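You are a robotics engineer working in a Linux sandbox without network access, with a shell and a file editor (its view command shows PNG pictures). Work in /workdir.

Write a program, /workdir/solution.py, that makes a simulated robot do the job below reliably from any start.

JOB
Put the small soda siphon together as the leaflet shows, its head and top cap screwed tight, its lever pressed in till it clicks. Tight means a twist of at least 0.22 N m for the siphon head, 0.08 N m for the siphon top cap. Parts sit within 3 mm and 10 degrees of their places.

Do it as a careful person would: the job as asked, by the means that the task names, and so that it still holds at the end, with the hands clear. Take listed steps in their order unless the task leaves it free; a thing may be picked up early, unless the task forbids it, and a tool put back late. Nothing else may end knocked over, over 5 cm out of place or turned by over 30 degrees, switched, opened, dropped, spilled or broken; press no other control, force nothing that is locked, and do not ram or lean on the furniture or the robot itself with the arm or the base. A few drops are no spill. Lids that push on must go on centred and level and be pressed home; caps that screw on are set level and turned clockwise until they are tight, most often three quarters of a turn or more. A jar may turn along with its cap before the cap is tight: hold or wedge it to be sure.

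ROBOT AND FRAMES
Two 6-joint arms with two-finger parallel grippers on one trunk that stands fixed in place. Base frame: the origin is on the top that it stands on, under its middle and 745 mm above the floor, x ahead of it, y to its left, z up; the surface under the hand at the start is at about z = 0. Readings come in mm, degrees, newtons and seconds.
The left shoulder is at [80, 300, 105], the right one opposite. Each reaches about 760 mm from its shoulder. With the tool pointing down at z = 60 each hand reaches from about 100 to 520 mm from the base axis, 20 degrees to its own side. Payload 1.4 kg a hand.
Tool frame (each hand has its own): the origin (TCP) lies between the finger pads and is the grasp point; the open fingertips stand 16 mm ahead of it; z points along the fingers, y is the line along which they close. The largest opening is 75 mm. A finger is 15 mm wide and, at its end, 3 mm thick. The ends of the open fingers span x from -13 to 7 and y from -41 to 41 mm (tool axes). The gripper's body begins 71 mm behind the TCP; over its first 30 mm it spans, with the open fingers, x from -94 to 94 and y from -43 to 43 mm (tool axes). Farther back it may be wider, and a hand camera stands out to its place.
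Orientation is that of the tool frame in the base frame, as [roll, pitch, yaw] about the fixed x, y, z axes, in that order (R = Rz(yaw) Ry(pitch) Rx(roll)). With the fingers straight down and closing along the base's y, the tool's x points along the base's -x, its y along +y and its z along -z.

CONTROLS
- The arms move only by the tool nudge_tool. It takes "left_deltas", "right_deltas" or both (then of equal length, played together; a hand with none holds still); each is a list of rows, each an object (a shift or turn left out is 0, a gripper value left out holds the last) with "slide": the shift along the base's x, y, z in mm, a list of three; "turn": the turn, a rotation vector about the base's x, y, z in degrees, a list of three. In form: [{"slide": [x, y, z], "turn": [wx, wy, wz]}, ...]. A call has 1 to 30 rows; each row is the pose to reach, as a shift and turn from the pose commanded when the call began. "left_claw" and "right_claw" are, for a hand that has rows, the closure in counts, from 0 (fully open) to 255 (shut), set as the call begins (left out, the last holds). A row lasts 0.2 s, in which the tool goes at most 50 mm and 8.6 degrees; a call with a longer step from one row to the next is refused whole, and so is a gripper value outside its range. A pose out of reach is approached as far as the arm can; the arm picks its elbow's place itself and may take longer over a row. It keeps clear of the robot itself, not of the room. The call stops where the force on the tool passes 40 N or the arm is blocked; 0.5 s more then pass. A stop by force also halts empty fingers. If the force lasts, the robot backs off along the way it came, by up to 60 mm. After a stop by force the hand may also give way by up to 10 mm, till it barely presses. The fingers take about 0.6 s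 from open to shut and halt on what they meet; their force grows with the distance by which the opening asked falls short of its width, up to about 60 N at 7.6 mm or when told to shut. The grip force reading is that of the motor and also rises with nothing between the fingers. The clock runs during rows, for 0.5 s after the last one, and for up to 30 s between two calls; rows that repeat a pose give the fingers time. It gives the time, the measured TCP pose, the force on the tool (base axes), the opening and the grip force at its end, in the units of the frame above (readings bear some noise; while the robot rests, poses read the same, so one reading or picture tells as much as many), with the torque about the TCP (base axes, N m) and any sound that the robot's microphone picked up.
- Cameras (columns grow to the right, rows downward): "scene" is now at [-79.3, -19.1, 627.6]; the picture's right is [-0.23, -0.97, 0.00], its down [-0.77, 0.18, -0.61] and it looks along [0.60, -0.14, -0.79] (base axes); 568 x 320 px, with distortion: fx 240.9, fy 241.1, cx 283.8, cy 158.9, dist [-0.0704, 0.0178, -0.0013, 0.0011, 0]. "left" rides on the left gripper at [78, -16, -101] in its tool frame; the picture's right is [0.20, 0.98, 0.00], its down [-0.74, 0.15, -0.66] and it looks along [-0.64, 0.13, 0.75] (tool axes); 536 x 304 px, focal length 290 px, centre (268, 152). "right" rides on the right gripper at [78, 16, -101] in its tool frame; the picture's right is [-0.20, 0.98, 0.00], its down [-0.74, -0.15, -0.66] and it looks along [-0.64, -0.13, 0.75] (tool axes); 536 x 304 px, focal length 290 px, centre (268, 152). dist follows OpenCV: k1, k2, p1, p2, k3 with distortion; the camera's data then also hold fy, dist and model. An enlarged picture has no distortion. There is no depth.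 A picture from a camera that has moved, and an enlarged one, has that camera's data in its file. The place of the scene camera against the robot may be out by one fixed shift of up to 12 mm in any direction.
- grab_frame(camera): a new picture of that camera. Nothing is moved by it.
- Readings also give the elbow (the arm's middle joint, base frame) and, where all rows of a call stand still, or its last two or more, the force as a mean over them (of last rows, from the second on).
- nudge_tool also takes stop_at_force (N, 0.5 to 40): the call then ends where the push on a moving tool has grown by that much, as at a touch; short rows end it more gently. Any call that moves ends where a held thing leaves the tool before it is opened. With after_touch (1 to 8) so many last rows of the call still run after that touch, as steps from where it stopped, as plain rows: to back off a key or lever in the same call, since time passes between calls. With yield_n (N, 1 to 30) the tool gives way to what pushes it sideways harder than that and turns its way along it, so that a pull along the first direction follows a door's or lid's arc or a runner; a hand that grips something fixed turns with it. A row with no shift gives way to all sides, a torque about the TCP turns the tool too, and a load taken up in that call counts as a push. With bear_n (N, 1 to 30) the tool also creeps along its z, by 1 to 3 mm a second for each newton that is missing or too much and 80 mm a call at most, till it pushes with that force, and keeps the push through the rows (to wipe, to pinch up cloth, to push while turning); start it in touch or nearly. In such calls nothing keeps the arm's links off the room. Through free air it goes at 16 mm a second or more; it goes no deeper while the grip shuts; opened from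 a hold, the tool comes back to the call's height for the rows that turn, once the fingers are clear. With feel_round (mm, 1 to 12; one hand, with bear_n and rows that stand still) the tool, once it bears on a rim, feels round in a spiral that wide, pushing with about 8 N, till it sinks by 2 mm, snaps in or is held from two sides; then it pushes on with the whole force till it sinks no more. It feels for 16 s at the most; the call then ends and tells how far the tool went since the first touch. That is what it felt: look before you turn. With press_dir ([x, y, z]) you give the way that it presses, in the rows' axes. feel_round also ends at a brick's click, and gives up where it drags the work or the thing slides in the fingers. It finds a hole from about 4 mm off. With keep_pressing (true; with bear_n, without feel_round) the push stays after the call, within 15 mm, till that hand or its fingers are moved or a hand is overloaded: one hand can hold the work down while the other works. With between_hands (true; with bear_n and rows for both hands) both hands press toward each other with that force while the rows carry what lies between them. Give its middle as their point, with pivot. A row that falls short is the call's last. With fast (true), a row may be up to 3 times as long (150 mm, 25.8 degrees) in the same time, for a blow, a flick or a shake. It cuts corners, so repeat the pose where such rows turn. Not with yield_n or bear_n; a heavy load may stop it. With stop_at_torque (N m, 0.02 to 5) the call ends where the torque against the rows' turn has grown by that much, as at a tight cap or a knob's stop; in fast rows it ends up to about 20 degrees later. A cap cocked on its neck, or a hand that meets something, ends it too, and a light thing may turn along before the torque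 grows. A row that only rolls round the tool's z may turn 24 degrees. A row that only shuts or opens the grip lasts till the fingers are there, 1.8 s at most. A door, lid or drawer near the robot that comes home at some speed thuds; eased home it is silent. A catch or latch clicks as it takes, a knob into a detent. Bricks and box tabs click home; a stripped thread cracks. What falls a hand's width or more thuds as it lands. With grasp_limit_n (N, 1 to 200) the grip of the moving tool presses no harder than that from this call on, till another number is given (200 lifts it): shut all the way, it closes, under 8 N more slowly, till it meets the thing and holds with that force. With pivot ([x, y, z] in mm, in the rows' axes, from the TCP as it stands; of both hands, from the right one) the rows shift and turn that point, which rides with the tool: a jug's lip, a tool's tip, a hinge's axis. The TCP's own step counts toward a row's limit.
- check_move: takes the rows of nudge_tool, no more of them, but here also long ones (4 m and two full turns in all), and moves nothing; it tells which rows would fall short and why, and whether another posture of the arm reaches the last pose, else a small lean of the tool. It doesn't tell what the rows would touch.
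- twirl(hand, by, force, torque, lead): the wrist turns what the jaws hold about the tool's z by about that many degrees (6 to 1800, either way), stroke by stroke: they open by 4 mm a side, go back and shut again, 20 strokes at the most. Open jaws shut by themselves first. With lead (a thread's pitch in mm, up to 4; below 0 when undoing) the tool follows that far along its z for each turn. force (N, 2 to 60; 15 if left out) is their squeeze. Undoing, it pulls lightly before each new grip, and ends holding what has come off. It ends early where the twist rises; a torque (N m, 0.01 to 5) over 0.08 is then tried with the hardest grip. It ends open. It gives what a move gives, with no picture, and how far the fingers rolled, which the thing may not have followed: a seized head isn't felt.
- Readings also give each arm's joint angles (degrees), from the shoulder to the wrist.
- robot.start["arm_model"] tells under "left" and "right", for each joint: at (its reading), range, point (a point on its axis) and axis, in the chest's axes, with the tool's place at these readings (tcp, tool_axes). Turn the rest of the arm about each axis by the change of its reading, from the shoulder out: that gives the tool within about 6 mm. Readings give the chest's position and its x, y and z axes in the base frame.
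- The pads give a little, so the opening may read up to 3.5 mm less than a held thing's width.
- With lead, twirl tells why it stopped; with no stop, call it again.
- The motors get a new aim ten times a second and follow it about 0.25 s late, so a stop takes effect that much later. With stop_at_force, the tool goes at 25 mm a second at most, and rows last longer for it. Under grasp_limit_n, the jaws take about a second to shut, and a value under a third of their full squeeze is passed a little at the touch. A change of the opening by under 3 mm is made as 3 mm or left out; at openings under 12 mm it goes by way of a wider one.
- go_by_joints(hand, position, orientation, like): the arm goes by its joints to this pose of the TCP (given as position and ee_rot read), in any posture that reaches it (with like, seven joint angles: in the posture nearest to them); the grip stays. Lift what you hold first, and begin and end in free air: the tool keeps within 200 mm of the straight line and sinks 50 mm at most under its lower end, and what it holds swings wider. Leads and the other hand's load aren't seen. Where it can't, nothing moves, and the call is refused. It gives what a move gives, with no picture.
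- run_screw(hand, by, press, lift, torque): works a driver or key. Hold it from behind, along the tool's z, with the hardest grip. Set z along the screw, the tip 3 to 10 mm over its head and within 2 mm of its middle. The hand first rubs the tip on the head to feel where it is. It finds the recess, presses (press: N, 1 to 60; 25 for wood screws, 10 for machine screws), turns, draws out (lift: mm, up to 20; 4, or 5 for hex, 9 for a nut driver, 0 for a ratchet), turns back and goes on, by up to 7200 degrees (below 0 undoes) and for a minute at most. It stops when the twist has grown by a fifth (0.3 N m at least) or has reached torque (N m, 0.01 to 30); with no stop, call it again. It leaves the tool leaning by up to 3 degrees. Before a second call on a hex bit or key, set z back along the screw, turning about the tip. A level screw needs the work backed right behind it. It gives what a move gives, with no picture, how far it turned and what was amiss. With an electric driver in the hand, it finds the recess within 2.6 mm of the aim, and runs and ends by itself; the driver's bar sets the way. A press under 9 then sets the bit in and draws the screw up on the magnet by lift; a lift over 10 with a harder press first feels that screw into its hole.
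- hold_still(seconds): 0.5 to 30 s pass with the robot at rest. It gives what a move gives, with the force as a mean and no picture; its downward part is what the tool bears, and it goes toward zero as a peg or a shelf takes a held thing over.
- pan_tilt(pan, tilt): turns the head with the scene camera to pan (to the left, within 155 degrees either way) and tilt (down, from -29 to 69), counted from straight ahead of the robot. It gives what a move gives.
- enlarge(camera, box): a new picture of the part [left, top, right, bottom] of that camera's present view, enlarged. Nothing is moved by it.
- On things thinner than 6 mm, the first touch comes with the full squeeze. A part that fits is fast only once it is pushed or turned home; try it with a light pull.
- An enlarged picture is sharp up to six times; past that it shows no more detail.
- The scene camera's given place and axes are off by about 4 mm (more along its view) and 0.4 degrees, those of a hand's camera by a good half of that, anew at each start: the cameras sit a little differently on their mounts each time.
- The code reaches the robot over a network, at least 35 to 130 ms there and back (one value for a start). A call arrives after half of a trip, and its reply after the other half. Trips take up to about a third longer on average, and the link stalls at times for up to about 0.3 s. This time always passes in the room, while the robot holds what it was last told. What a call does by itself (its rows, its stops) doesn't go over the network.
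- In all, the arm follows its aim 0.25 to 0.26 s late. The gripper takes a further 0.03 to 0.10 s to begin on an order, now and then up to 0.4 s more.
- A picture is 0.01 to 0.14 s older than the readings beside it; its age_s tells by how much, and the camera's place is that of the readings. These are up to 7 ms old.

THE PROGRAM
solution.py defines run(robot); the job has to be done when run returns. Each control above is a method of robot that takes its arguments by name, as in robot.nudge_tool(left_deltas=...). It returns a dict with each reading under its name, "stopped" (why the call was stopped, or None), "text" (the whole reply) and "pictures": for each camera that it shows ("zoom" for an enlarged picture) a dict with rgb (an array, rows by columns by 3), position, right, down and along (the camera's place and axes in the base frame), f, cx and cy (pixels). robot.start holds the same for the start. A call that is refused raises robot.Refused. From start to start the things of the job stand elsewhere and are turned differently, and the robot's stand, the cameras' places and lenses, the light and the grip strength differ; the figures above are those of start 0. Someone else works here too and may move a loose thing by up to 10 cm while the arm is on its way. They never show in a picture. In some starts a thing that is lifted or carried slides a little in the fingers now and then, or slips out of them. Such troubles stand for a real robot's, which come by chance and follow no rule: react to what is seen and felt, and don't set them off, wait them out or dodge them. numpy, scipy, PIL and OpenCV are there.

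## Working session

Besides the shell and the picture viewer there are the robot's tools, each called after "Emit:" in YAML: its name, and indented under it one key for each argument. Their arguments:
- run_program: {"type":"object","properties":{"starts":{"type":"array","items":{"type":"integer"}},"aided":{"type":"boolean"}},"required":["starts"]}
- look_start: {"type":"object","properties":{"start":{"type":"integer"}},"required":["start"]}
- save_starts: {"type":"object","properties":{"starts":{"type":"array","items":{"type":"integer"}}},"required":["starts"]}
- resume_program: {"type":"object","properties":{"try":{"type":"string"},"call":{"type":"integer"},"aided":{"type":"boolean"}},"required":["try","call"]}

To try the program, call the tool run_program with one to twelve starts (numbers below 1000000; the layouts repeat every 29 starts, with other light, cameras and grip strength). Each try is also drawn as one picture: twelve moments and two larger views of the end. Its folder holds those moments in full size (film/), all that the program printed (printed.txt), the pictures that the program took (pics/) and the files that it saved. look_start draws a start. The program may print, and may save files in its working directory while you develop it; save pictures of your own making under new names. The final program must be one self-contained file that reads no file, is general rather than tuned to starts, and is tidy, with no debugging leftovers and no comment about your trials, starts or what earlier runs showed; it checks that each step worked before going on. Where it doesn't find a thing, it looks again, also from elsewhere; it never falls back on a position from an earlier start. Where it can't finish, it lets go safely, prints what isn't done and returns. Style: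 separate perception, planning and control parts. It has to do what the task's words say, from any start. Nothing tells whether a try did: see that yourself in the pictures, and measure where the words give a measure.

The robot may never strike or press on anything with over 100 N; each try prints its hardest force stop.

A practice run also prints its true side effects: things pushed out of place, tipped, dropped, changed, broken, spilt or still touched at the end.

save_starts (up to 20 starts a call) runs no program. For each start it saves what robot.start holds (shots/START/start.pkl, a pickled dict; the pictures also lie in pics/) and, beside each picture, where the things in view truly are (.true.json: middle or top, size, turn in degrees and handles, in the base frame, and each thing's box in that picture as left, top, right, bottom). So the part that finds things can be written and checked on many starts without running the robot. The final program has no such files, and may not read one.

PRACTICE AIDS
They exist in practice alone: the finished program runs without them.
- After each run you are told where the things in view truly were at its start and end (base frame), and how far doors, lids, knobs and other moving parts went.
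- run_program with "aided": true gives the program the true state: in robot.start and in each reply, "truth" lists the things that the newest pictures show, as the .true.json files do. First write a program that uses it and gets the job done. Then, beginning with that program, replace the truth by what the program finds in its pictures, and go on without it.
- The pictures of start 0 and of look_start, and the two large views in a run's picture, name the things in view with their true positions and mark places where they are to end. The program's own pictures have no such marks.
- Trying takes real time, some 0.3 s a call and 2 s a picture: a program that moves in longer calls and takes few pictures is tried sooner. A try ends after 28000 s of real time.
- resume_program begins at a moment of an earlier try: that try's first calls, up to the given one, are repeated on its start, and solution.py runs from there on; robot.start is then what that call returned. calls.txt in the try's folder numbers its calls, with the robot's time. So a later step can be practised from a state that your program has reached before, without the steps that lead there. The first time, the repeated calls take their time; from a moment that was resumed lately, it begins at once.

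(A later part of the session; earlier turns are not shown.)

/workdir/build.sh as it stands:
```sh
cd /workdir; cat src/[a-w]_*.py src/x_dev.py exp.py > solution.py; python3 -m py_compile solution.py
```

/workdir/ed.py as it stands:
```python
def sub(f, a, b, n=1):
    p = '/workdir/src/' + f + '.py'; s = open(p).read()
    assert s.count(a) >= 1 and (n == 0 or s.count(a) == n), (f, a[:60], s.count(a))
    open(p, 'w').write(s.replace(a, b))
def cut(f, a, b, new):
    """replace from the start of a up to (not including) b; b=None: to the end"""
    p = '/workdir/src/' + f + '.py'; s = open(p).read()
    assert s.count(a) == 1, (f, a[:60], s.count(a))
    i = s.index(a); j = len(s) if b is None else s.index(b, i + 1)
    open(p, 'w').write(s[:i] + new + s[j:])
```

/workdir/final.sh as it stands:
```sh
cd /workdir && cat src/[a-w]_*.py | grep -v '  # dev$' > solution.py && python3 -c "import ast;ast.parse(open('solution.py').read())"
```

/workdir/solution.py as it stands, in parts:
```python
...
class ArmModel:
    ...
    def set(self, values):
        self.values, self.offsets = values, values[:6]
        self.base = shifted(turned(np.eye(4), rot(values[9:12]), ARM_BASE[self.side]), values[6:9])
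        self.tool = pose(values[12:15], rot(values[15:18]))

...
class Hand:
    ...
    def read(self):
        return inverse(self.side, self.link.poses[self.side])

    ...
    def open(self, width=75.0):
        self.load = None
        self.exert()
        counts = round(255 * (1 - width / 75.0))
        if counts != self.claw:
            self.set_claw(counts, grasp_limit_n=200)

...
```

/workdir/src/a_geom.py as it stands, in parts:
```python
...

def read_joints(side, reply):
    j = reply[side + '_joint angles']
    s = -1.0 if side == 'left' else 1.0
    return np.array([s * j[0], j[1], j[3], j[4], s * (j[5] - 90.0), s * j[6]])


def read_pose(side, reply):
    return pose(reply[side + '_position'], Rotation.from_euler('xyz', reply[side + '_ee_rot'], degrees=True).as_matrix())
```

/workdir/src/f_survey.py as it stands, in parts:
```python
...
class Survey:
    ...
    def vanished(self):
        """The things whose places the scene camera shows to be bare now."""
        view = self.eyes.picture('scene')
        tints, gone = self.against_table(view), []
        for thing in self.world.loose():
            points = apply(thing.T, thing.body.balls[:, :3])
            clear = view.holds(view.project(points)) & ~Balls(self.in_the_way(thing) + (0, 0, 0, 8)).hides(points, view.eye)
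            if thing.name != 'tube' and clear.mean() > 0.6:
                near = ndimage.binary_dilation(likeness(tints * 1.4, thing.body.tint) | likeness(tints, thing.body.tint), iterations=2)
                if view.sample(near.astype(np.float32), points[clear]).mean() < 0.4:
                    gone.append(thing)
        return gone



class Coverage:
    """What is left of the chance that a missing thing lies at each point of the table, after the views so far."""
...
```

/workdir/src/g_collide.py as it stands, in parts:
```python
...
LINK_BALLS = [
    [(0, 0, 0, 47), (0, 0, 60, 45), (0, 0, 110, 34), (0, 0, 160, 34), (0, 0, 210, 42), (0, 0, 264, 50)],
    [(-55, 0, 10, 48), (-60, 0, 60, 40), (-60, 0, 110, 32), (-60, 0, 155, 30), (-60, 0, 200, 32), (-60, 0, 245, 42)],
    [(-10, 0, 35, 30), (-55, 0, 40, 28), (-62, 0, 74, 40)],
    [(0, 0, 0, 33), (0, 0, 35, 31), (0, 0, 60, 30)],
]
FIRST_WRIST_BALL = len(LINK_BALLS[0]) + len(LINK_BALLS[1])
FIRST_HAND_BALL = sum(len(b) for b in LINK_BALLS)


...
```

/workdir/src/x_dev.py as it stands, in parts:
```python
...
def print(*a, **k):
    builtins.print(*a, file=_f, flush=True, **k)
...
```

```bash
cd /workdir && cat src/h_plan.py
```

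```text
# =====================================================================================
# Planning: grasps, postures and places
# =====================================================================================

TABLE = Planes([0, 0, 1, 0])
Option = collections.namedtuple('Option', 'merit hand plan')
Grasp = collections.namedtuple('Grasp', 'part tool lean dislike sequel', defaults=[None])


def best_first(options):
    return sorted(options, key=lambda option: -option.merit)


def top_merit(options):
    return max((option.merit for option in options), default=-99.0)


def wariness(tried, hand, T):
    """How much less a tool pose is worth because a hand has been tried near it before."""
    return 7 * sum(hand is earlier and np.all(np.less(gap(T, there), (40, 25))) for earlier, there in tried)


def grasp_pose(part, spin, lean):
    """The tool's pose in a part's frame."""
    rotation = hand_rotation(spin, lean)
    return pose(part.grip - rotation @ part.depth, rotation)


def fitting_grasps(thing):
    """Grasps by which a thing can be taken as it lies, and fitted. At a negative lean the hand's camera cannot watch that."""
    up, found = thing.T[2, :3], []
    if thing.name == 'lever':
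        spins = [(0, 0), (180, 0)]
    elif thing.standing:
        spins = [(spin - heading(thing.T[:3, 0]), 0) for spin in range(0, 360, 15)]
    else:
        spins = [(heading(up) + side + roll, abs(roll) / 3) for side in (0, 180) for roll in (0, 10, -10, 20, -20)]
    for way in [thing.part] + [way for way in SPARE_GRIPS if way.name == thing.name and way.leans]:
        if thing.standing:
            leans = [(lean, 1.5 * k + 8 * (way is not thing.part)) for k, lean in enumerate(way.leans)]
        else:
            leans = [(lean, abs(lean - 65) / 10) for lean in range(min(way.leans), 110, 8)]
        leans += [(-lean, dislike + (6 if thing.name in ('bottle', 'tube') else 25)) for lean, dislike in leans]
        found += [Grasp(way, grasp_pose(way, spin, lean), lean, dislike + more) for spin, more in spins for lean, dislike in leans]
    return [grasp for grasp in found if up @ grasp.tool[:3, 2] < -0.2]


def shifting_grasps(thing):
    """Grasps, spare ones too, by which a thing can at least be moved. Tilted ones reach into narrow places."""
    inward = thing.T[:3, :3].T
    along = inward[0 if thing.name == 'lever' else 2]
    rolls = (0,) if thing.name == 'lever' or abs(along[2]) > 0.98 else (0, 10, -10, 20, -20)
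    ways, found = [thing.part] + [way for way in SPARE_GRIPS if way.name == thing.name], []
    for way, yaw, roll in itertools.product(ways, range(0, 360, 15), rolls):
        turn = inward @ rot(along * roll) @ rot_z(heading(along) + yaw)
        if np.all(np.abs(turn[:, 1]) <= np.add(way.slant, 1e-6)):
            slopes = [(lean, 0) for lean in range(-72, 73, 8)]
            slopes += list(itertools.product(range(-36, 37, 8), (10, -10))) if len(rolls) == 1 and way is not thing.part else []
            for lean, tilt in slopes:
                R = turn @ rot_x(tilt) @ hand_rotation(0, lean)
                if angle_between(R[:, 2], -EZ) <= way.steepest:
                    place = way.grip - R @ way.depth + inward[:, 2] * way.opening * abs(tilt) / 130
                    found.append(Grasp(way, pose(place, R), lean, abs(roll) / 3 + abs(tilt) + 2 * (way is not thing.part)))
    return found


def dragging_grasps(thing, course):
    """Poses from which the shut fingers, tips at the table, push or draw a thing along a heading."""
    part, found = Part(thing.name, 0, (0, 0, 0), (0, 0, 0), 0, opening=3.0), []
    fingers, own = hand_balls('left', part.opening), Balls(moved_balls(thing.T, thing.body.balls))
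    for side, lean, tilt in itertools.product((90, -90), (-32, -24, -12, 0, 15, 30, 45), (-20, 0, 12, 24, 34)):
        T = pose(thing.centre * (1, 1, 0), rot(direction(course + 90) * tilt) @ hand_rotation(course + side, lean))
        T = shifted(T, -T[:3, :3] @ (0, 0, 14))
        balls = moved_balls(T, fingers)
        rise, backs = 2.0 - np.min(balls[:, 2] - balls[:, 3]), np.arange(10.0, 70, 2)
        room = own.distance(balls[:, :3] + rise * EZ - backs[:, None, None] * direction(course)) - balls[:, 3]
        for k in np.flatnonzero(room.min(1) > 3)[:1] if rise < 9 else ():
            tool, touch = shifted(T, rise * EZ - backs[k] * direction(course)), balls[np.argmin(room[k]), 2] + rise
            found.append(Grasp(part, inv(thing.T) @ tool, lean, abs(tilt + 5) / 4 + abs(lean) / 15 + touch / 2, direction(course) * 55))
    return found


def backed(T, distance):
    """A tool pose drawn back from what it grips, along its fingers and, near the table, a little upward."""
    return shifted(T, distance * unit((0.4 if T[2, 3] < 125 else 0.0) * EZ - T[:3, 2]))


def tipped(hand, rest, tilt):
    """A resting pose of a hand's load, tilted to make the fingers steeper, and just clear of the table; or None if it hangs high."""
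    if not tilt:
        return rest
    thing = hand.load
    T = pose(rotation=rot(tilt * unit(cross((rest @ inv(thing.in_hand))[:3, 2], -EZ)))) @ rest
    load, tool = moved_balls(T, thing.body.balls), moved_balls(T @ inv(thing.in_hand), hand_balls(hand.side, thing.part.opening))
    low, lowest = np.min(load[:, 2] - load[:, 3]), np.min(tool[:, 2] - tool[:, 3])
    return shifted(T, EZ * (4 - min(low, lowest))) if low - lowest < 22 else None


def swung(centre, A, B, t):
    """A pose between two others, on the way round an arm's base."""
    swing = heading(B[:3, 3] - centre) - heading(A[:3, 3] - centre)
    return turned(blend(A, turned(B, rot_z(-swing), centre), t), rot_z(t * swing), centre)


def slot_heading(world):
    return heading(world.bottle.T[:3, 0]) + 180


def in_reach(space, choices, least=4.0):
    """Those of some (tag, poses) that the arm can reach, as (tag, first posture, joint margin, gap to each obstacle)."""
    kept, margin = [], functools.partial(joint_margin, space.model.side)
    for tag, poses in choices:
        joints = list(itertools.takewhile(lambda q: margin(q) >= least, map(space.model.joints_for, poses)))
        if len(joints) == len(poses):
            kept.append((tag, joints))
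    if not kept:
        return []
    gaps = np.split(space.gaps(np.vstack([joints for _, joints in kept])), np.cumsum([len(joints) for _, joints in kept]))
    return [(tag, joints[0], min(map(margin, joints)), each.min(0)) for (tag, joints), each in zip(kept, gaps)]


def longest_run(values, free):
    labels, count = ndimage.label(free)
    return values[labels == 1 + np.argmax(np.bincount(labels)[1:])] if count else values[:0]


class Planner:
    """Chooses postures that the arms can reach and that keep clear of everything known."""

    def __init__(self, world, hands):
        self.world, self.hands = world, hands

    @property
    def site(self):
        return self.world.bottle.T[:3, 3] * (1, 1, 0)

    def space(self, hand, opening=None, ignore=(), busy=None):
        """What a hand, as it is or empty at an opening, must keep clear of: first the table, last any busy balls."""
        world = self.world
        obstacles = [(TABLE, 0), (world.ground, 8), (BASE_COLUMN[other(hand.side)], 5), (BASE_BLOCK[other(hand.side)], 23)]
        obstacles += [(solid, 7) for solid in TRUNK] + [(Planes(wall), 12) for wall in world.ground.walls]
        obstacles += [(Balls(balls), margin) for balls, margin in world.obstacles(ignore)]
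        if busy is not None:
            obstacles.append((Balls(busy), 8))
        return Space(hand.model, hand.balls() if opening is None else hand_balls(hand.side, opening), obstacles)

    def at_siphon(self, hand, part, opening):
        """The space of a hand that works on top of the siphon."""
        space = self.space(hand, opening, ('bottle', part.name))
        space.obstacles.append((Column(self.site, 35, 135), 0))
        return space

    def matings(self, hand, part, in_hand, spins=None):
        """Ways to bring a held part down on the siphon. The plan is the heading of the part's x and the tool's pose."""
        tools = [(spin, pose(self.site + part.release * EZ, rot_z(spin)) @ inv(in_hand))
                 for spin in (np.arange(0, 360, 10) + heading(in_hand[2, :3]) if spins is None else spins)]
        choices = [((spin, tool), [tool, shifted(tool, EZ * (part.gates[0] - part.release + 14)), backed(tool, 35)]) for spin, tool in tools]
        found = []
        for (spin, tool), _, margin, gaps in in_reach(self.at_siphon(hand, part, part.opening), choices):
            aside = abs(wrap(heading(tool[:3, 2] - tool[:3, 0]) - heading(tool[:3, 3] - ARM_BASE[hand.side])))
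            if gaps.min() > 4:
                found.append(Option(min(margin, 15) + min(gaps.min(), 20) / 2 - aside / 30, hand, (spin, tool)))
        return list(itertools.dropwhile(lambda option: not self.posts(hand, part, option.plan[1]), best_first(found)))

    def fittable(self, part):
        """Whether a hand could fit a part, with the siphon where it stands."""
        return any(self.matings(hand, part, inv(grasp_pose(part, 0, lean))) for hand in self.hands.values() for lean in part.leans)

    def posts(self, hand, part, tool, blind=None):
        """Lookouts from which the other hand can watch a hand bring a part down till its tool is at a pose."""
        joints = np.array([hand.model.joints_for(shifted(tool, EZ * z)) for z in np.linspace(0, part.gates[0] - part.release + 14, 4)])
        centres, radii = arm_balls(hand.model, joints, hand_balls(hand.side, part.width))
        busy = np.c_[centres.reshape(-1, 3), np.tile(radii, len(centres))]
        watcher, point = self.hands[other(hand.side)], self.site + EZ * (part.gates[0] + 3)
        return (self.lookouts(watcher, point, (30, 45, 60), (185, 215), 10, busy, blind)
                or self.lookouts(watcher, point, (30, 45, 60), (260,), 10, busy, blind))

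    def grips(self, thing, fitting=True):
        """Ways to pick a thing up from where it lies. The plan is a grasp."""
        found, candidates = [], (fitting_grasps if fitting else shifting_grasps)(thing)
        for hand, part in itertools.product(self.hands.values(), {grasp.part: None for grasp in candidates}):
            tools = [(grasp, thing.T @ grasp.tool) for grasp in candidates if grasp.part is part]
            choices = [(grasp, [T, backed(T, 25), backed(T, part.standoff), shifted(T, EZ * part.lift)]) for grasp, T in tools]
            for grasp, joints, margin, gaps in in_reach(self.space(hand, part.opening, (thing.name,)), choices):
                room = gaps[1:].min()
                if gaps[0] > -2.5 and room > -6:
                    merit = min(margin, 15) + np.interp(room, (-6, 1, 12, 30), (-25, 1, 14.4, 18)) + np.interp(gaps[0], (-2.5, -1, 1), (-12, -1, 1))
                    strain = abs(joints[5]) / 40 + max(0.0, outreach(hand.side, joints) - 560) / 15
                    found.append(Option(merit - grasp.dislike - strain, hand, grasp))
        return best_first(found)

    def picks(self, thing, spins=None):
        """The grips with which a thing can also be fitted, at any of some headings."""
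        found, onward = [], {}
        for merit, hand, grasp in self.grips(thing):
            key = hand.side, grasp.lean, spins and round(grasp.tool[0, 2], 2)
            if key not in onward:
                onward[key] = self.matings(hand, thing.part, inv(grasp.tool), spins)
            if onward[key]:
                found.append(Option(merit + onward[key][0].merit / 2, hand, grasp))
        return best_first(found)

    def room_at(self, thing, points):
        """The distance from some points to the table's edge or to anything but one thing."""
        others = Balls(np.vstack([ROBOT_BALLS] + [self.world.balls_of(one) for one in self.world.loose() if one is not thing]))
        return np.minimum(others.distance(points), self.world.ground.lookup(self.world.ground.inset, points) - 10)

    def free_places(self, thing):
        """Points of the table between the arms, each with the room that a thing has there."""
        points = np.array([(x, y, 0) for x in range(200, 461, 20) for y in range(-200, 201, 20)], float)
        return points, self.room_at(thing, points + 15 * EZ)

    def put_downs(self, hand, grasp, poses):
        """Those of some poses on the table at which a hand can let go of what it has grasped."""
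        part = grasp.part
        choices = [(T, [T @ grasp.tool, backed(T @ grasp.tool, part.standoff), shifted(T @ grasp.tool, EZ * part.lift)]) for T in poses]
        return best_first(Option(min(margin, 15) + min(gaps[1:].min(), 20) / 2, hand, T) for T, _, margin, gaps
                          in in_reach(self.space(hand, part.opening, (part.name,)), choices) if gaps[0] > -1.5 and gaps[1:].min() > 5)

    def riddances(self, hand):
        """Poses at which a hand can let go of its load: handy ones on the table, or else ones from which it topples into these."""
        thing = hand.load
        body, grasp = thing.body, Grasp(thing.part, inv(thing.in_hand), 0, 0)
        points, room = self.free_places(thing)
        order = np.argsort(np.linalg.norm(points - (290, 0, 0), axis=1) / 5 - np.minimum(room, 130))
        for tilt, rest in itertools.product(range(0, 100, 10), body.handy):
            rolls = range(0, 360, 30) if body.round and abs(rest[2, 2]) < 0.99 else (0,)
            poses = [tipped(hand, rest @ pose(rotation=rot_z(roll)), tilt) for roll in rolls]
            poses = [pose(rotation=rot_z(yaw)) @ T for T in poses if T is not None for yaw in range(0, 360, 20)]
            for place in points[order[:60:6]]:
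                placed = [shifted(T, (place - apply(T, body.centre)) * (1, 1, 0)) for T in poses]
                placed = [T for T in placed if self.room_at(thing, apply(T, body.balls[:, :3])).min() > 25]
                found = self.put_downs(hand, grasp, placed)
                if found:
                    return found
        return []

    def turnovers(self, thing):
        """Grips with which a thing can be turned over, the farther the better."""
        return best_first(option._replace(merit=option.merit - angle_between(option.plan.tool[:3, 2], -EZ) / 2 - (option.plan.lean < 0) * 3)
                          for option in self.grips(thing, fitting=False))

    def drags(self, thing):
        """Ways to move a thing that cannot be gripped to where it has more room. The grasp's sequel is the hand's stroke."""
        def ease(move):
            world = self.world.supposing(thing.name, shifted(thing.T, move))
            grips, point = Planner(world, self.hands).grips(world.things[thing.name], fitting=False), thing.centre + move
            room = min(self.room_at(thing, point[None])[0], 90) - max(380, min(norm(point - base) for base in ARM_BASE.values())) / 2
            return room / 3 + (min(grips[0].merit, 25) if grips else -25)

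        found, now = [], ease(np.zeros(3))
        for course in range(0, 360, 15):
            clear = self.room_at(thing, thing.centre + np.outer((25, 50), direction(course))).min() > min(thing.body.radius, self.room_at(thing, thing.centre[None])[0] - 5)
            gain = ease(50 * direction(course)) - now if clear else 0
            grasps = dragging_grasps(thing, course) if gain > 4 else []
            choices = [(grasp, [T, backed(T, 25), backed(T, 50), shifted(T, grasp.sequel / 2), shifted(T, grasp.sequel), backed(shifted(T, grasp.sequel), 50)])
                       for grasp, T in ((grasp, thing.T @ grasp.tool) for grasp in grasps)]
            for hand in self.hands.values():
                found += [Option(gain / 2 + min(margin, 10) + min(gaps[1:].min(), 12) * 1.5 - grasp.dislike, hand, grasp)
                          for grasp, _, margin, gaps in in_reach(self.space(hand, 3.0, (thing.name,)), choices) if gaps[1:].min() > -2]
        return best_first(found)

    def resettings(self, thing):
        """Grips with which a thing can be set down elsewhere, to be picked better. The grasp's sequel is its new pose."""
        points, room = self.free_places(thing)
        order = np.argsort(np.linalg.norm(points - (300, 0, 0), axis=1) / 5 - np.minimum(room, 130))
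        places = [points[order[0]]] + [points[k] for k in order[:100] if norm(points[k] - points[order[0]]) > 120][:1]
        grips = self.grips(thing, fitting=False)
        grips = [grip for hand in self.hands.values() for grip in [one for one in grips if one.hand is hand][:4]]
        found = []
        for place, turn in itertools.product(places, range(0, 360, 30)):
            T = shifted(turned(thing.T, rot_z(turn), thing.centre), (place - thing.centre) * (1, 1, 0))
            ways = [(grip, way) for grip in grips for way in self.put_downs(grip.hand, grip.plan, [T])]
            world = self.world.supposing(thing.name, T)
            for after in Planner(world, self.hands).picks(world.things[thing.name])[:1] if ways else []:
                found += [Option(grip.merit + way.merit / 2 + after.merit, grip.hand, grip.plan._replace(sequel=T)) for grip, way in ways]
        return best_first(found)

    def carries(self, site):
        """Grips with which the bottle can be carried low to a site. The grasp's sequel is the list of its poses on the way."""
        bottle, found, beside = self.world.bottle, [], unit(cross(EZ, site - self.site))
        for merit, hand, grasp in [grip for grip in self.grips(bottle) if grip.plan.part is bottle.part or not self.world.fitted][:24]:
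            space, base = self.space(hand, grasp.part.width, ('bottle',)), ARM_BASE[hand.side]
            space.hand = np.vstack([space.hand, moved_balls(inv(grasp.tool), self.world.own_balls(bottle))])
            needed = np.minimum(space.gaps(hand.model.joints_for(bottle.T @ grasp.tool))[0] - 2, 8)
            swing = heading(site - base) - heading(self.site - base)
            turns = swing + np.array(sorted(range(-90, 91, 15), key=abs))
            ends = self.put_downs(hand, grasp, [pose(site, rot_z(turn) @ bottle.T[:3, :3]) for turn in turns])
            for height, bow, end in itertools.product((bottle.part.lift, 65), (0, 50, -50, 100, -100), ends[:3]):
                route = [shifted(swung(base, bottle.T, end.plan, t), 4 * t * (1 - t) * bow * beside + height * EZ)
                         for t in np.linspace(0, 1, 3 + int((norm(site - self.site) + abs(swing) + abs(bow)) / 25))]
                if any(np.all(gaps > needed) for *_, gaps in in_reach(space, [(None, [T @ grasp.tool for T in route])])):
                    found.append(Option(merit + end.merit / 2 - height / 8 - abs(bow) / 50, hand, grasp._replace(sequel=route)))
                    break
            if len(found) >= 6:
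                break
        return best_first(found)

    def prospects(self, site):
        """How well the rest of the job would go with the bottle at a site."""
        world = self.world.supposing('bottle', pose(site, self.world.bottle.T[:3, :3]))
        planner, merits = Planner(world, self.hands), []
        for name in ORDER:
            thing = world.things[name]
            if name not in world.fitted and thing.T is not None:
                options = planner.picks(thing)
                merit = options[0].merit if options else -20
                if merit < 18:
                    merit = max([merit] + [min(18, option.merit) for option in planner.grips(thing, fitting=False)[:1]])
                merits.append(merit)
                thing.T = None
            if name == 'head':
                merits += [option.merit for option in planner.screwings(thing.part)[:1]] or [-40]
        return float(np.minimum(merits, 30).sum() - 30 * len(merits) - max(0.0, norm(site - (310, 0, 0)) - 100) / 8)

    def best_site(self):
        """The place for the bottle at which the job should go best. It may be the present one."""
        best = self.prospects(self.site) + 4, self.site
        for site in self.sites()[:10]:
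            if best[0] > -3:
                break
            merit = self.prospects(site)
            if merit > best[0] and self.carries(site):
                best = merit, site
        return best[1]

    def sites(self):
        """Places for the bottle between the two arms, the likeliest first."""
        points, room = self.free_places(self.world.bottle)
        merits = np.minimum(room, 120) - np.hypot(points[:, 0] - 310, 1.3 * points[:, 1]) / 2 - np.linalg.norm(points - self.site, axis=1) / 20
        found = []
        for k in np.argsort(-merits):
            if room[k] > 50 and all(norm(points[k] - site) > 35 for site in found):
                found.append(points[k])
        return found

    def turning_pose(self, part, height, yaw):
        return pose(self.site + height * EZ) @ grasp_pose(part, yaw, 45)

    def sweeps(self, hand, part):
        """The headings, in clockwise order, at which a hand can grip a part on the siphon to turn it, and its postures there."""
        yaws = heading(self.site - ARM_BASE[hand.side]) + np.arange(110, -111, -5)
        choices = [(k, [self.turning_pose(part, part.seat, yaw), backed(self.turning_pose(part, part.release, yaw), 35)]) for k, yaw in enumerate(yaws)]
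        free, postures = np.zeros(len(yaws), bool), np.zeros((len(yaws), 6))
        for k, joints, _, gaps in in_reach(self.at_siphon(hand, part, part.opening), choices, 6.0):
            free[k], postures[k] = gaps.min() > 8, joints
        run = longest_run(np.arange(len(yaws)), free)
        return yaws[run], postures[run]

    def screwings(self, part):
        """Ways for one hand to turn a part while the other holds the bottle. The plan is the holder's pose and the headings."""
        found = []
        for hand in self.hands.values():
            holder = self.hands[other(hand.side)]
            yaws, postures = self.sweeps(hand, part)
            if len(yaws) < 8:
                continue
            centres, radii = arm_balls(hand.model, postures, hand_balls(hand.side, part.opening))
            holds = [pose(self.site + 114 * EZ - R @ (0, 0, 9), R) for R in (hand_rotation(yaw, 85) for yaw in range(-180, 180, 10))]
            for hold, joints, margin, gaps in in_reach(self.space(holder, 75, ('bottle', part.name)), [(T, [T, backed(T, 28), backed(T, 60)]) for T in holds]):
                if gaps[0] > 0 and gaps[1:].min() > 3:
                    arm = arm_balls(holder.model, joints, hand_balls(holder.side, 75))
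                    run = longest_run(yaws, (Balls(np.c_[arm[0][0], arm[1]]).distance(centres) - radii).min(1) > 10)
                    if len(run) >= 8:
                        spare = max(0, len(run) - 23) // 2
                        merit = min(len(run), 25) * 0.6 + min(margin, 15) * 0.6 + min(gaps[1:].min(), 16) / 2
                        found.append(Option(merit, hand, (hold, run[spare], run[-1 - spare])))
        return best_first(found)

    def rests(self, hand, shun=None):
        """A posture out of the way, also of some balls to be shunned."""
        outward = 1 if hand.side == 'left' else -1
        postures = np.array([(outward * swing, *rest) for swing in (0, 25, 50, 80, -20) for rest in TUCKED[:3]], float)
        clearance = self.space(hand, busy=shun).gaps(postures)[:, :-1].min(1)
        return postures[np.argmax(np.minimum(clearance, 45) - 0.7 * np.arange(len(postures)))]

    def vantages(self, hand):
        """Free postures all round an arm's base from which its camera looks down on the table."""
        bends = itertools.product((-25, -10, 5, 25), (60, 85, 105, 118, 128), (83,), (-25, 0, 25), range(-90, 91, 45))
        bends = [bend for bend in bends if 115 < forward(hand.side, (0, *bend))[2, 3] < 330]
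        postures = np.array([(swing, *bend) for bend in bends for swing in range(-140, 141, 20)], float)
        gaps = self.space(hand, 75).gaps(postures)
        return postures[(gaps[:, :-1].min(1) > 25) & (gaps[:, -1] > 5)]

    def lookouts(self, hand, point, leans, distances, least, busy=None, blind=None):
        """Postures from which a hand's camera sees a point past a busy arm and, if one is given, across a blind direction."""
        choices = []
        for yaw, lean, distance in itertools.product(range(-180, 180, 15), leans, distances):
            rotation, sight = hand_rotation(yaw, lean), hand_rotation(yaw, lean + 24)[:, 2]
            choices.append(((yaw, lean, distance, sight), [pose(point - distance * sight - rotation @ (78, 0, -101), rotation)]))
        screens = [self.world.balls_of(thing) for thing in self.world.loose() if norm((thing.centre - point)[:2]) > 30]
        screen = Balls(np.vstack([ROBOT_BALLS] + screens + ([] if busy is None else [busy])))
        found = []
        for (yaw, lean, distance, sight), joints, margin, gaps in in_reach(self.space(hand, 75, busy=busy), choices):
            if gaps[:-1].min() > least and gaps[-1] > 5:
                clear = screen.distance(point - np.linspace(25, distance, 14)[:, None] * sight).min()
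                across = 0 if blind is None else 30 * abs(math.sin(math.radians(yaw - blind)))
                merit = across + min(gaps[:-1].min() - least, 20) / 3 + min(margin, 10) / 2 + min(clear, 12)
                found.append(Option(merit - distance / 15 - abs(lean - np.mean(leans)) / 10 - abs(joints[5]) / 40, hand, joints))
        return best_first(found)
```

```bash
cd /workdir && cat runs/0[5-7]*/printed.txt | grep '^Trouble' | sort | uniq -c | sort -rn | head -60; grep -l "bottle has left" runs/*/printed.txt; du -sh runs; df -h . | tail -1
```

```text
     21 Trouble: there is no way to grip the seal
     18 Trouble: there is no way to grip the lever
     18 Trouble: the head cannot be seen over the siphon
     13 Trouble: the bottle is not where it was
     10 Trouble: the tube cannot be seen over the siphon
     10 Trouble: the seal is not where it was
      9 Trouble: there is no way to grip the tube
      9 Trouble: the right hand is held back
      9 Trouble: test turning
      8 Trouble: there is no way to grip the plunger
      8 Trouble: the seal cannot be found
      8 Trouble: the left hand is held back
      7 Trouble: there is no place to lay the tube down
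      7 Trouble: there is no place to lay the cap down
      7 Trouble: test tube
      6 Trouble: there is no free path for the left arm
      6 Trouble: the spring is not where it was
      6 Trouble: the left hand cannot take its bearings
      5 Trouble: there is no way to grip the head
      5 Trouble: there is no way to grip the cap
      5 Trouble: the plunger has fallen off the siphon
      5 Trouble: the lever is not where it was
      5 Trouble: test lever
      5 Trouble: test head
      5 Trouble: test cap
      4 Trouble: there is no way to grip the spring
      4 Trouble: the right hand fell short of its goal
      4 Trouble: the cap cannot be seen over the siphon
      4 Trouble: dropped on purpose: seal
      3 Trouble: the spring has fallen off the siphon
      3 Trouble: the seal has fallen off the siphon
      3 Trouble: the left hand was stopped: stopped in row 5 (left hand): the held thing left the tool; the commanded 
      3 Trouble: the left hand fell short of its goal
      3 Trouble: the head cannot be seen on the siphon
      3 Trouble: the head cannot be fitted as it is held
      2 Trouble: the tube does not go in
      2 Trouble: the left hand was stopped: stopped in row 6 (left hand): the held thing left the tool; the commanded 
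      2 Trouble: the left hand cannot reach its goal
      2 Trouble: dropped on purpose: tube
      1 Trouble: there is no free path for the right arm
      1 Trouble: the tube has fallen off the siphon
      1 Trouble: the spout cannot be seen
      1 Trouble: the seal has left the hand
      1 Trouble: the seal cannot be fitted as it is held
      1 Trouble: the right hand was stopped: stopped in row 8 (right hand): the held thing left the tool; the commande
      1 Trouble: the right hand was stopped: stopped in row 10 (right hand): the held thing left the tool; the command
      1 Trouble: the right hand was stopped: stopped in row 10 (right hand): the force on the tool passed its limit at
      1 Trouble: the right hand was stopped: stopped in row 1 (left hand): the held thing left the tool; the commanded
      1 Trouble: the right hand was stopped: right hand out of reach, approached as far as the arm can: row 14 (row 14
      1 Trouble: the right hand cannot reach its goal
      1 Trouble: the lever does not go in
      1 Trouble: the left hand was stopped: stopped in row 9 (left hand): the held thing left the tool; the commanded 
      1 Trouble: the left hand was stopped: stopped in row 17 (left hand): the arm was blocked; the commanded pose is 
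      1 Trouble: the left hand was stopped: left hand out of reach, approached as far as the arm can: row 3 (row 3: th
      1 Trouble: the bottle has left the hand
      1 Trouble: dropped on purpose: spring
      1 Trouble: dropped on purpose: plunger
      1 Trouble: dropped on purpose: lever
      1 Trouble: dropped on purpose: head
      1 Trouble: dropped on purpose: cap
runs/053_start5/printed.txt
18G	runs
/dev/vda        252G   20G   62G  24% /
```

```bash
cd /workdir && cat src/x_dev.py; cat o.sh; cat lib.py | head -60
```

```text
import pickle, os, builtins
np.set_printoptions(precision=2, suppress=True, linewidth=200)
_f = open('out.txt', 'w')
def print(*a, **k):
    builtins.print(*a, file=_f, flush=True, **k)
os.makedirs('tr', exist_ok=True); _n = [0]
def trace(tag, view, items, fit=None):
    _n[0] += 1; k = 1.5
    im = cv2.resize(view.rgb[..., ::-1], None, fx=k, fy=k, interpolation=cv2.INTER_CUBIC)
    for shape, T in items:
        e = Edges(view, shape, T, spacing=6)
        if len(e):
            for p in e.pixels(T)[0]: cv2.circle(im, tuple(int(v) for v in np.round(((p+.5)*k-.5)*16)), 14, (0,255,0), -1, cv2.LINE_AA, 4)
    text = f'{_n[0]} {tag}' + (f' {fit.score:.2f} n{fit.count:.0f}' if fit else '')
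    cv2.putText(im, text, (3, 18), 0, 0.6, (0,255,255), 2); cv2.imwrite(f'tr/{_n[0]:03d}.jpg', im)
    pickle.dump(dict(tag=tag, rgb=view.rgb, frame=view.frame, f=view.f, centre=view.centre, dist=view.dist, poses=[T for _, T in items], covers=[T for _, T in view.covers], fit=fit and (fit.score, fit.T)), open(f'tr/{_n[0]:03d}.pkl', 'wb'))
    print('  #', text, *([fit.position, 'axis', np.degrees(fit.axis[:2])] if fit else []))
NAMES = {'bottle':'small siphon bottle','seal':'neck seal','tube':'dip tube','head':'siphon head','plunger':'valve plunger','lever':'siphon lever','spring':'valve spring','cap':'siphon top cap'}
def state(hand, tag=''):
    r = hand.link.readings
    print(f'{tag} t{r["clock"]} {hand.side} p', hand.pose[:3,3], 'lag', hand.lag, 'E', hand.effort(twisting=True), 'F', hand.force, 'M', hand.torque, 'w', hand.opening, r[hand.side+'_grip_force'], r['stopped'] if 'stopped' in r else '', {k: v for k, v in r.items() if not k.startswith(('left', 'right', 'chest', 'head pan', 'clock', 'text', 'pictures', 'stopped', 'truth'))})
_calls = [0]; _call = Link.call; _truth = {}
def _counted(self, tool, **a):
    r = _call(self, tool, **a); _calls[0] += 1
    if r.get('heard'): print('  SOUND', _calls[0], r['heard'])
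    if r.get('stopped'): print('  STOPPED', _calls[0], r['stopped'])
    for t in r.get('truth') or []:
        o = _truth.get(t['name'])
        if o is None or norm(np.subtract(o['centre'], t['centre'])) > 30: pass
        _truth[t['name']] = t
    return r
Link.call = _counted
class _P(pickle.Pickler):
    def persistent_id(s, o):
        if isinstance(o, type) and globals().get(o.__name__) is o and o.__module__ == Link.__module__: return ('cls', o.__name__)
        if isinstance(o, Part) and PARTS[o.name] is o: return ('part', o.name)
        if isinstance(o, Body): return ('body', o.name)
        if isinstance(o, Shape):
            for k, v in SHAPES.items():
                if v is o: return ('shape', k)
        if o is s.robot: return ('robot', 0)
class _U(pickle.Unpickler):
    def persistent_load(s, k): return s.robot if k[0] == 'robot' else {'cls': globals(), 'part': PARTS, 'body': BODIES, 'shape': SHAPES}[k[0]][k[1]]
import time; _t0 = time.time()
def checkpoint(job, title):
    m = job.mover; k = 12 - len(job.steps)
    if k and not os.path.exists(f'ck_{k}.pkl'):
        for v in m.eyes.whole.values(): v._tone = {}
        m.link.call('hold_still', seconds=0.5)
        with open(f'ck_{k}.pkl', 'wb') as f:
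            p = _P(f); p.robot = m.link.robot; p.dump((m, _calls[0]))
    print(f'===== STEP {k} {title}: call {_calls[0]} clock {m.link.readings["clock"]} real {time.time() - _t0:.0f} cpu {time.process_time():.0f}')
def resume(robot, run, k):
    import glob
    with open(glob.glob(f'/workdir/runs/{run}/ck_{k}.pkl')[0], 'rb') as f:
        u = _U(f); u.robot = robot; m, _calls[0] = u.load()
    real = globals()['Mover']; globals()['Mover'] = lambda robot: m
    job = Job(robot); globals()['Mover'] = real; job.steps = job.steps[k:]
    return job
_log = open('log.pkl', 'wb'); _send = Hand.send
def _logged(self, aims, **o):
    a0, q0 = self.aim, self.read; r = _send(self, aims, **o)
    pickle.dump(dict(side=self.side, a0=a0, q0=q0, aims=np.array(aims), q=self.read, F=self.force, M=self.torque, load=self.load and self.load.name, stopped=r['stopped'], o=o, w=self.opening, t=r['clock']), _log); _log.flush()
    return r
Hand.send = _logged
DROP = []; Thing.former = None
_travel = Hand.travel
def _dropping(self, corners, speed=36.0):
    if self.load is not None and self.load.name in DROP:
        DROP.remove(self.load.name)
        path = np.vstack([between_joints(a, b, 8.0)[1:] for a, b in zip(corners, corners[1:])])
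        rng = np.random.default_rng(int(abs(path.sum()) * 10)); k = int(len(path) * rng.uniform(0.1, 1.0))
        self.follow([self.aim] + list(path[:max(2, k)]), speed); claw = self.claw
        print('DROPPING', self.load.name, (self.pose @ self.load.in_hand)[:3, 3])
        self.set_claw(max(0, round(255 * (1 - (self.opening + 12) / 75)))); self.send([self.aim] * 2); self.set_claw(claw); self.send([self.aim] * 3)
        raise Trouble('dropped on purpose: ' + self.load.name)
    return _travel(self, corners, speed)
Hand.travel = _dropping
_run = run
def run(robot):
    import traceback
    try: (resume(robot, *RESUME).run if RESUME else lambda: _run(robot))()
    except Exception: print(traceback.format_exc()); builtins.print(traceback.format_exc()[-600:])
    builtins.print('\n'.join(l[:110] for l in open('out.txt').read().split('\n') if l.startswith(('Trouble', 'Not done', 'The siphon', '  STOPPED', 'no click', 'Traceback'))))
RESUME = None
# o.sh [run] : condensed out.txt
d=/workdir/runs/$1; [ -n "$1" -a -d "$d" ] || d=$(ls -d /workdir/runs/${1:-}* | tail -1)
cut -c1-${W:-170} $d/out.txt | grep -v "single\|# [0-9]* siphon\|examine\|gone \[\]\|mount"
import glob, pickle, os, numpy as np
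_src = ''.join(open(f).read() for f in sorted(glob.glob('/workdir/src/[a-w]_*.py')))
exec(_src)
np.set_printoptions(precision=2, suppress=True, linewidth=200)
def trace(*a, **k): pass
def rundir(r='-'): return sorted(glob.glob('/workdir/runs/*'))[-1] if r == '-' else sorted(glob.glob(f'/workdir/runs/{r}*'))[0]
def log(r='-'):
    out = []
    with open(rundir(r) + '/log.pkl', 'rb') as f:
        while True:
            try: out.append(pickle.load(f))
            except EOFError: return out
def tview(r, n):
    d = pickle.load(open(f'{rundir(r)}/tr/{n:03d}.pkl', 'rb'))
    v = View(dict(rgb=d['rgb'], f=d['f'][0], fy=d['f'][1], cx=d['centre'][0] + .5, cy=d['centre'][1] + .5, dist=d['dist']), d['frame'])
    return v, d
class _U(pickle.Unpickler):
    def persistent_load(s, k): return None if k[0] == 'robot' else {'cls': globals(), 'part': PARTS, 'body': BODIES, 'shape': SHAPES}[k[0]][k[1]]
def ck(r, k): return _U(open(f'{rundir(r)}/ck_{k}.pkl', 'rb')).load()[0]
Thing.former = None
```

```bash
cd /workdir && for f in $(grep -l "held thing left\|has left the hand" runs/0[4-7]*/printed.txt); do d=$(dirname $f); echo "$d: $(grep -B400 -m1 'held thing left\|has left the hand' $d/out.txt 2>/dev/null | grep 'STEP' | tail -1 | cut -c1-60) -> $(tail -1 $f | cut -c1-60)"; done; echo; for f in $(grep -l "Not done" runs/0[5-7]*/printed.txt); do echo "$(dirname $f): $(grep '^Trouble' $f | tail -1 | cut -c1-80)"; done
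```

```text
runs/046_start0: ===== STEP 5 screw the head tight: call 200 clock 207.3 real -> Not done: screw the head tight; put the plunger in place; pu
runs/052_start1: ===== STEP 5 screw the head tight: call 235 clock 292.4 real -> Not done: put the lever in place; put the spring in place; p
runs/052_start3: ===== STEP 10 screw the cap tight: call 560 clock 773.9 real -> Not done: screw the cap tight; take the hands clear
runs/052_start4: ===== STEP 10 screw the cap tight: call 644 clock 860.3 real -> The siphon is put together.
runs/052_start5: ===== STEP 4 put the head in place: call 160 clock 187.8 rea -> Not done: put the lever in place; put the spring in place; p
runs/052_start6: ===== STEP 4 put the head in place: call 166 clock 209.5 rea -> The siphon is put together.
runs/052_start9: ===== STEP 10 screw the cap tight: call 600 clock 808.1 real -> Not done: screw the cap tight; take the hands clear
runs/053_start12: ===== STEP 1 stand the bottle between the arms: call 31 cloc -> Not done: put the head in place; screw the head tight; put t
runs/053_start5: ===== STEP 1 stand the bottle between the arms: call 49 cloc -> The siphon is put together.
runs/059_start18: ===== STEP 1 stand the bottle between the arms: call 29 cloc -> Not done: put the tube in place; put the head in place; scre
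runs/070_start36: ===== STEP 10 screw the cap tight: call 534 clock 782.8 real -> The siphon is put together.
runs/071_start38: ===== STEP 4 put the head in place: call 365 clock 427.0 rea -> Not done: put the head in place; screw the head tight; put t
runs/071_start39: ===== STEP 10 screw the cap tight: call 562 clock 769.9 real -> The siphon is put together.
runs/073_start38: ===== STEP 4 put the head in place: call 178 clock 224.5 rea -> Not done: put the tube in place; put the head in place; scre
runs/074_start38: ===== STEP 4 put the head in place: call 165 clock 208.7 rea -> Not done: put the spring in place; put the cap in place; scr
runs/076_start50: ===== STEP 2 put the seal in place: call 34 clock 58.6 real  -> The siphon is put together.

runs/052_start1: Trouble: there is no way to grip the lever
runs/052_start12: Trouble: the head cannot be seen over the siphon
runs/052_start3: Trouble: the left hand is held back
runs/052_start5: Trouble: there is no way to grip the lever
runs/052_start9: Trouble: the right hand is held back
runs/053_start12: Trouble: the head cannot be seen over the siphon
runs/053_start7: Trouble: there is no way to grip the lever
runs/059_start0: Trouble: there is no way to grip the cap
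runs/059_start17: Trouble: the right hand was stopped: stopped in row 10 (right hand): the force o
runs/059_start18: Trouble: there is no way to grip the tube
runs/059_start2: Trouble: there is no way to grip the seal
runs/060_start23: Trouble: there is no free path for the left arm
runs/060_start27: Trouble: the left hand cannot take its bearings
runs/062_start52: Trouble: there is no way to grip the plunger
runs/062_start56: Trouble: the seal cannot be found
runs/064_start56: Trouble: there is no way to grip the seal
runs/068_start85: Trouble: there is no way to grip the seal
runs/071_start38: Trouble: the bottle is not where it was
runs/071_start43: Trouble: there is no way to grip the spring
runs/073_start38: Trouble: there is no way to grip the tube
runs/074_start38: Trouble: there is no place to lay the cap down
runs/074_start5: Trouble: there is no place to lay the tube down
```

```bash
cd /workdir && sh final.sh && awk 'length>120' solution.py | wc -l && awk 'length>132' solution.py | wc -l; python3 - <<'E'
import ast,re
s=open('solution.py').read()
t=ast.parse(s)
names=[]
for n in ast.walk(t):
    if isinstance(n,(ast.FunctionDef,ast.ClassDef)): names.append(n.name)
    if isinstance(n,ast.Assign):
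        for x in ast.walk(n.targets[0]):
            if isinstance(x,ast.Name) and x.id.isupper(): names.append(x.id)
            if isinstance(x,ast.Attribute): names.append(x.attr)
for n in sorted(set(names)):
    if len(re.findall(r'\b'+n+r'\b',s))<2: print('unused',n)
E
```

```text
150
56
unused FIRST_HAND_BALL
unused __enter__
unused __exit__
unused __len__
unused read_joints
```

```bash
cd /workdir && grep -n "read_joints\|FIRST_HAND_BALL" *.py src/*.py | grep -v "^solution" | head; cat > e1.py <<'E'
from ed import *
sub('g_collide', "FIRST_HAND_BALL = sum(len(b) for b in LINK_BALLS)\n", "")
sub('a_geom', '''def read_joints(side, reply):
    j = reply[side + '_joint angles']
    s = -1.0 if side == 'left' else 1.0
    return np.array([s * j[0], j[1], j[3], j[4], s * (j[5] - 90.0), s * j[6]])


''', '')
sub('f_survey', "        return gone\n\n\n\nclass", "        return gone\n\n\nclass")
E
python3 e1.py; : > exp.py; sh build.sh; rm -rf runs/00* runs/01* runs/02* runs/03*; du -sh runs
```

```text
g4.py:10:        i,j=np.unravel_index(up.argmin(),up.shape); k=col.argmin(); o=FIRST_HAND_BALL-FIRST_WRIST_BALL-1
m5.py:6:        C,r=arm_balls(side,read_joints(side,st),hand_balls(st[side+'_grip_width']))
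m6.py:21:        rows.append(dict(side=side,name=l['name'],X=l['X'],fit=f.T,cov=f.covariance,score=f.score,count=f.count,q=read_joints(side,l['state']),T=Tt,cam=v.frame,came=l['came'],state=l['state']))
p1.py:13:        rows.append(('hit', round(tr[k], 1), round(tr[k - 1], 1), ob, b - FIRST_HAND_BALL, c[k, b].round(), o['side'], o['opening'], m.group(2)[-12:]))
p1.py:16:        rows.append(('ok', round(tr[k], 1), 0, ob, b - FIRST_HAND_BALL, c[k, b].round(), o['side'], o['opening'], ''))
p3.py:11:        if len(e['aims']) > 3: print(e['t'], e['side'], len(e['aims']), f'{d.min():.1f} at {k}/{len(path)} ball {b - FIRST_HAND_BALL}', c[k, b].round(), 'start', d[0].min().round(1))
v2.py:5:    print('xmax',(c[:,:,0]+r).max(1).round(),'hand z',(c[:,FIRST_HAND_BALL:,2]-r[FIRST_HAND_BALL:]).min(1).round())
src/a_geom.py:198:def read_joints(side, reply):
src/g_collide.py:14:FIRST_HAND_BALL = sum(len(b) for b in LINK_BALLS)
17G	runs
```

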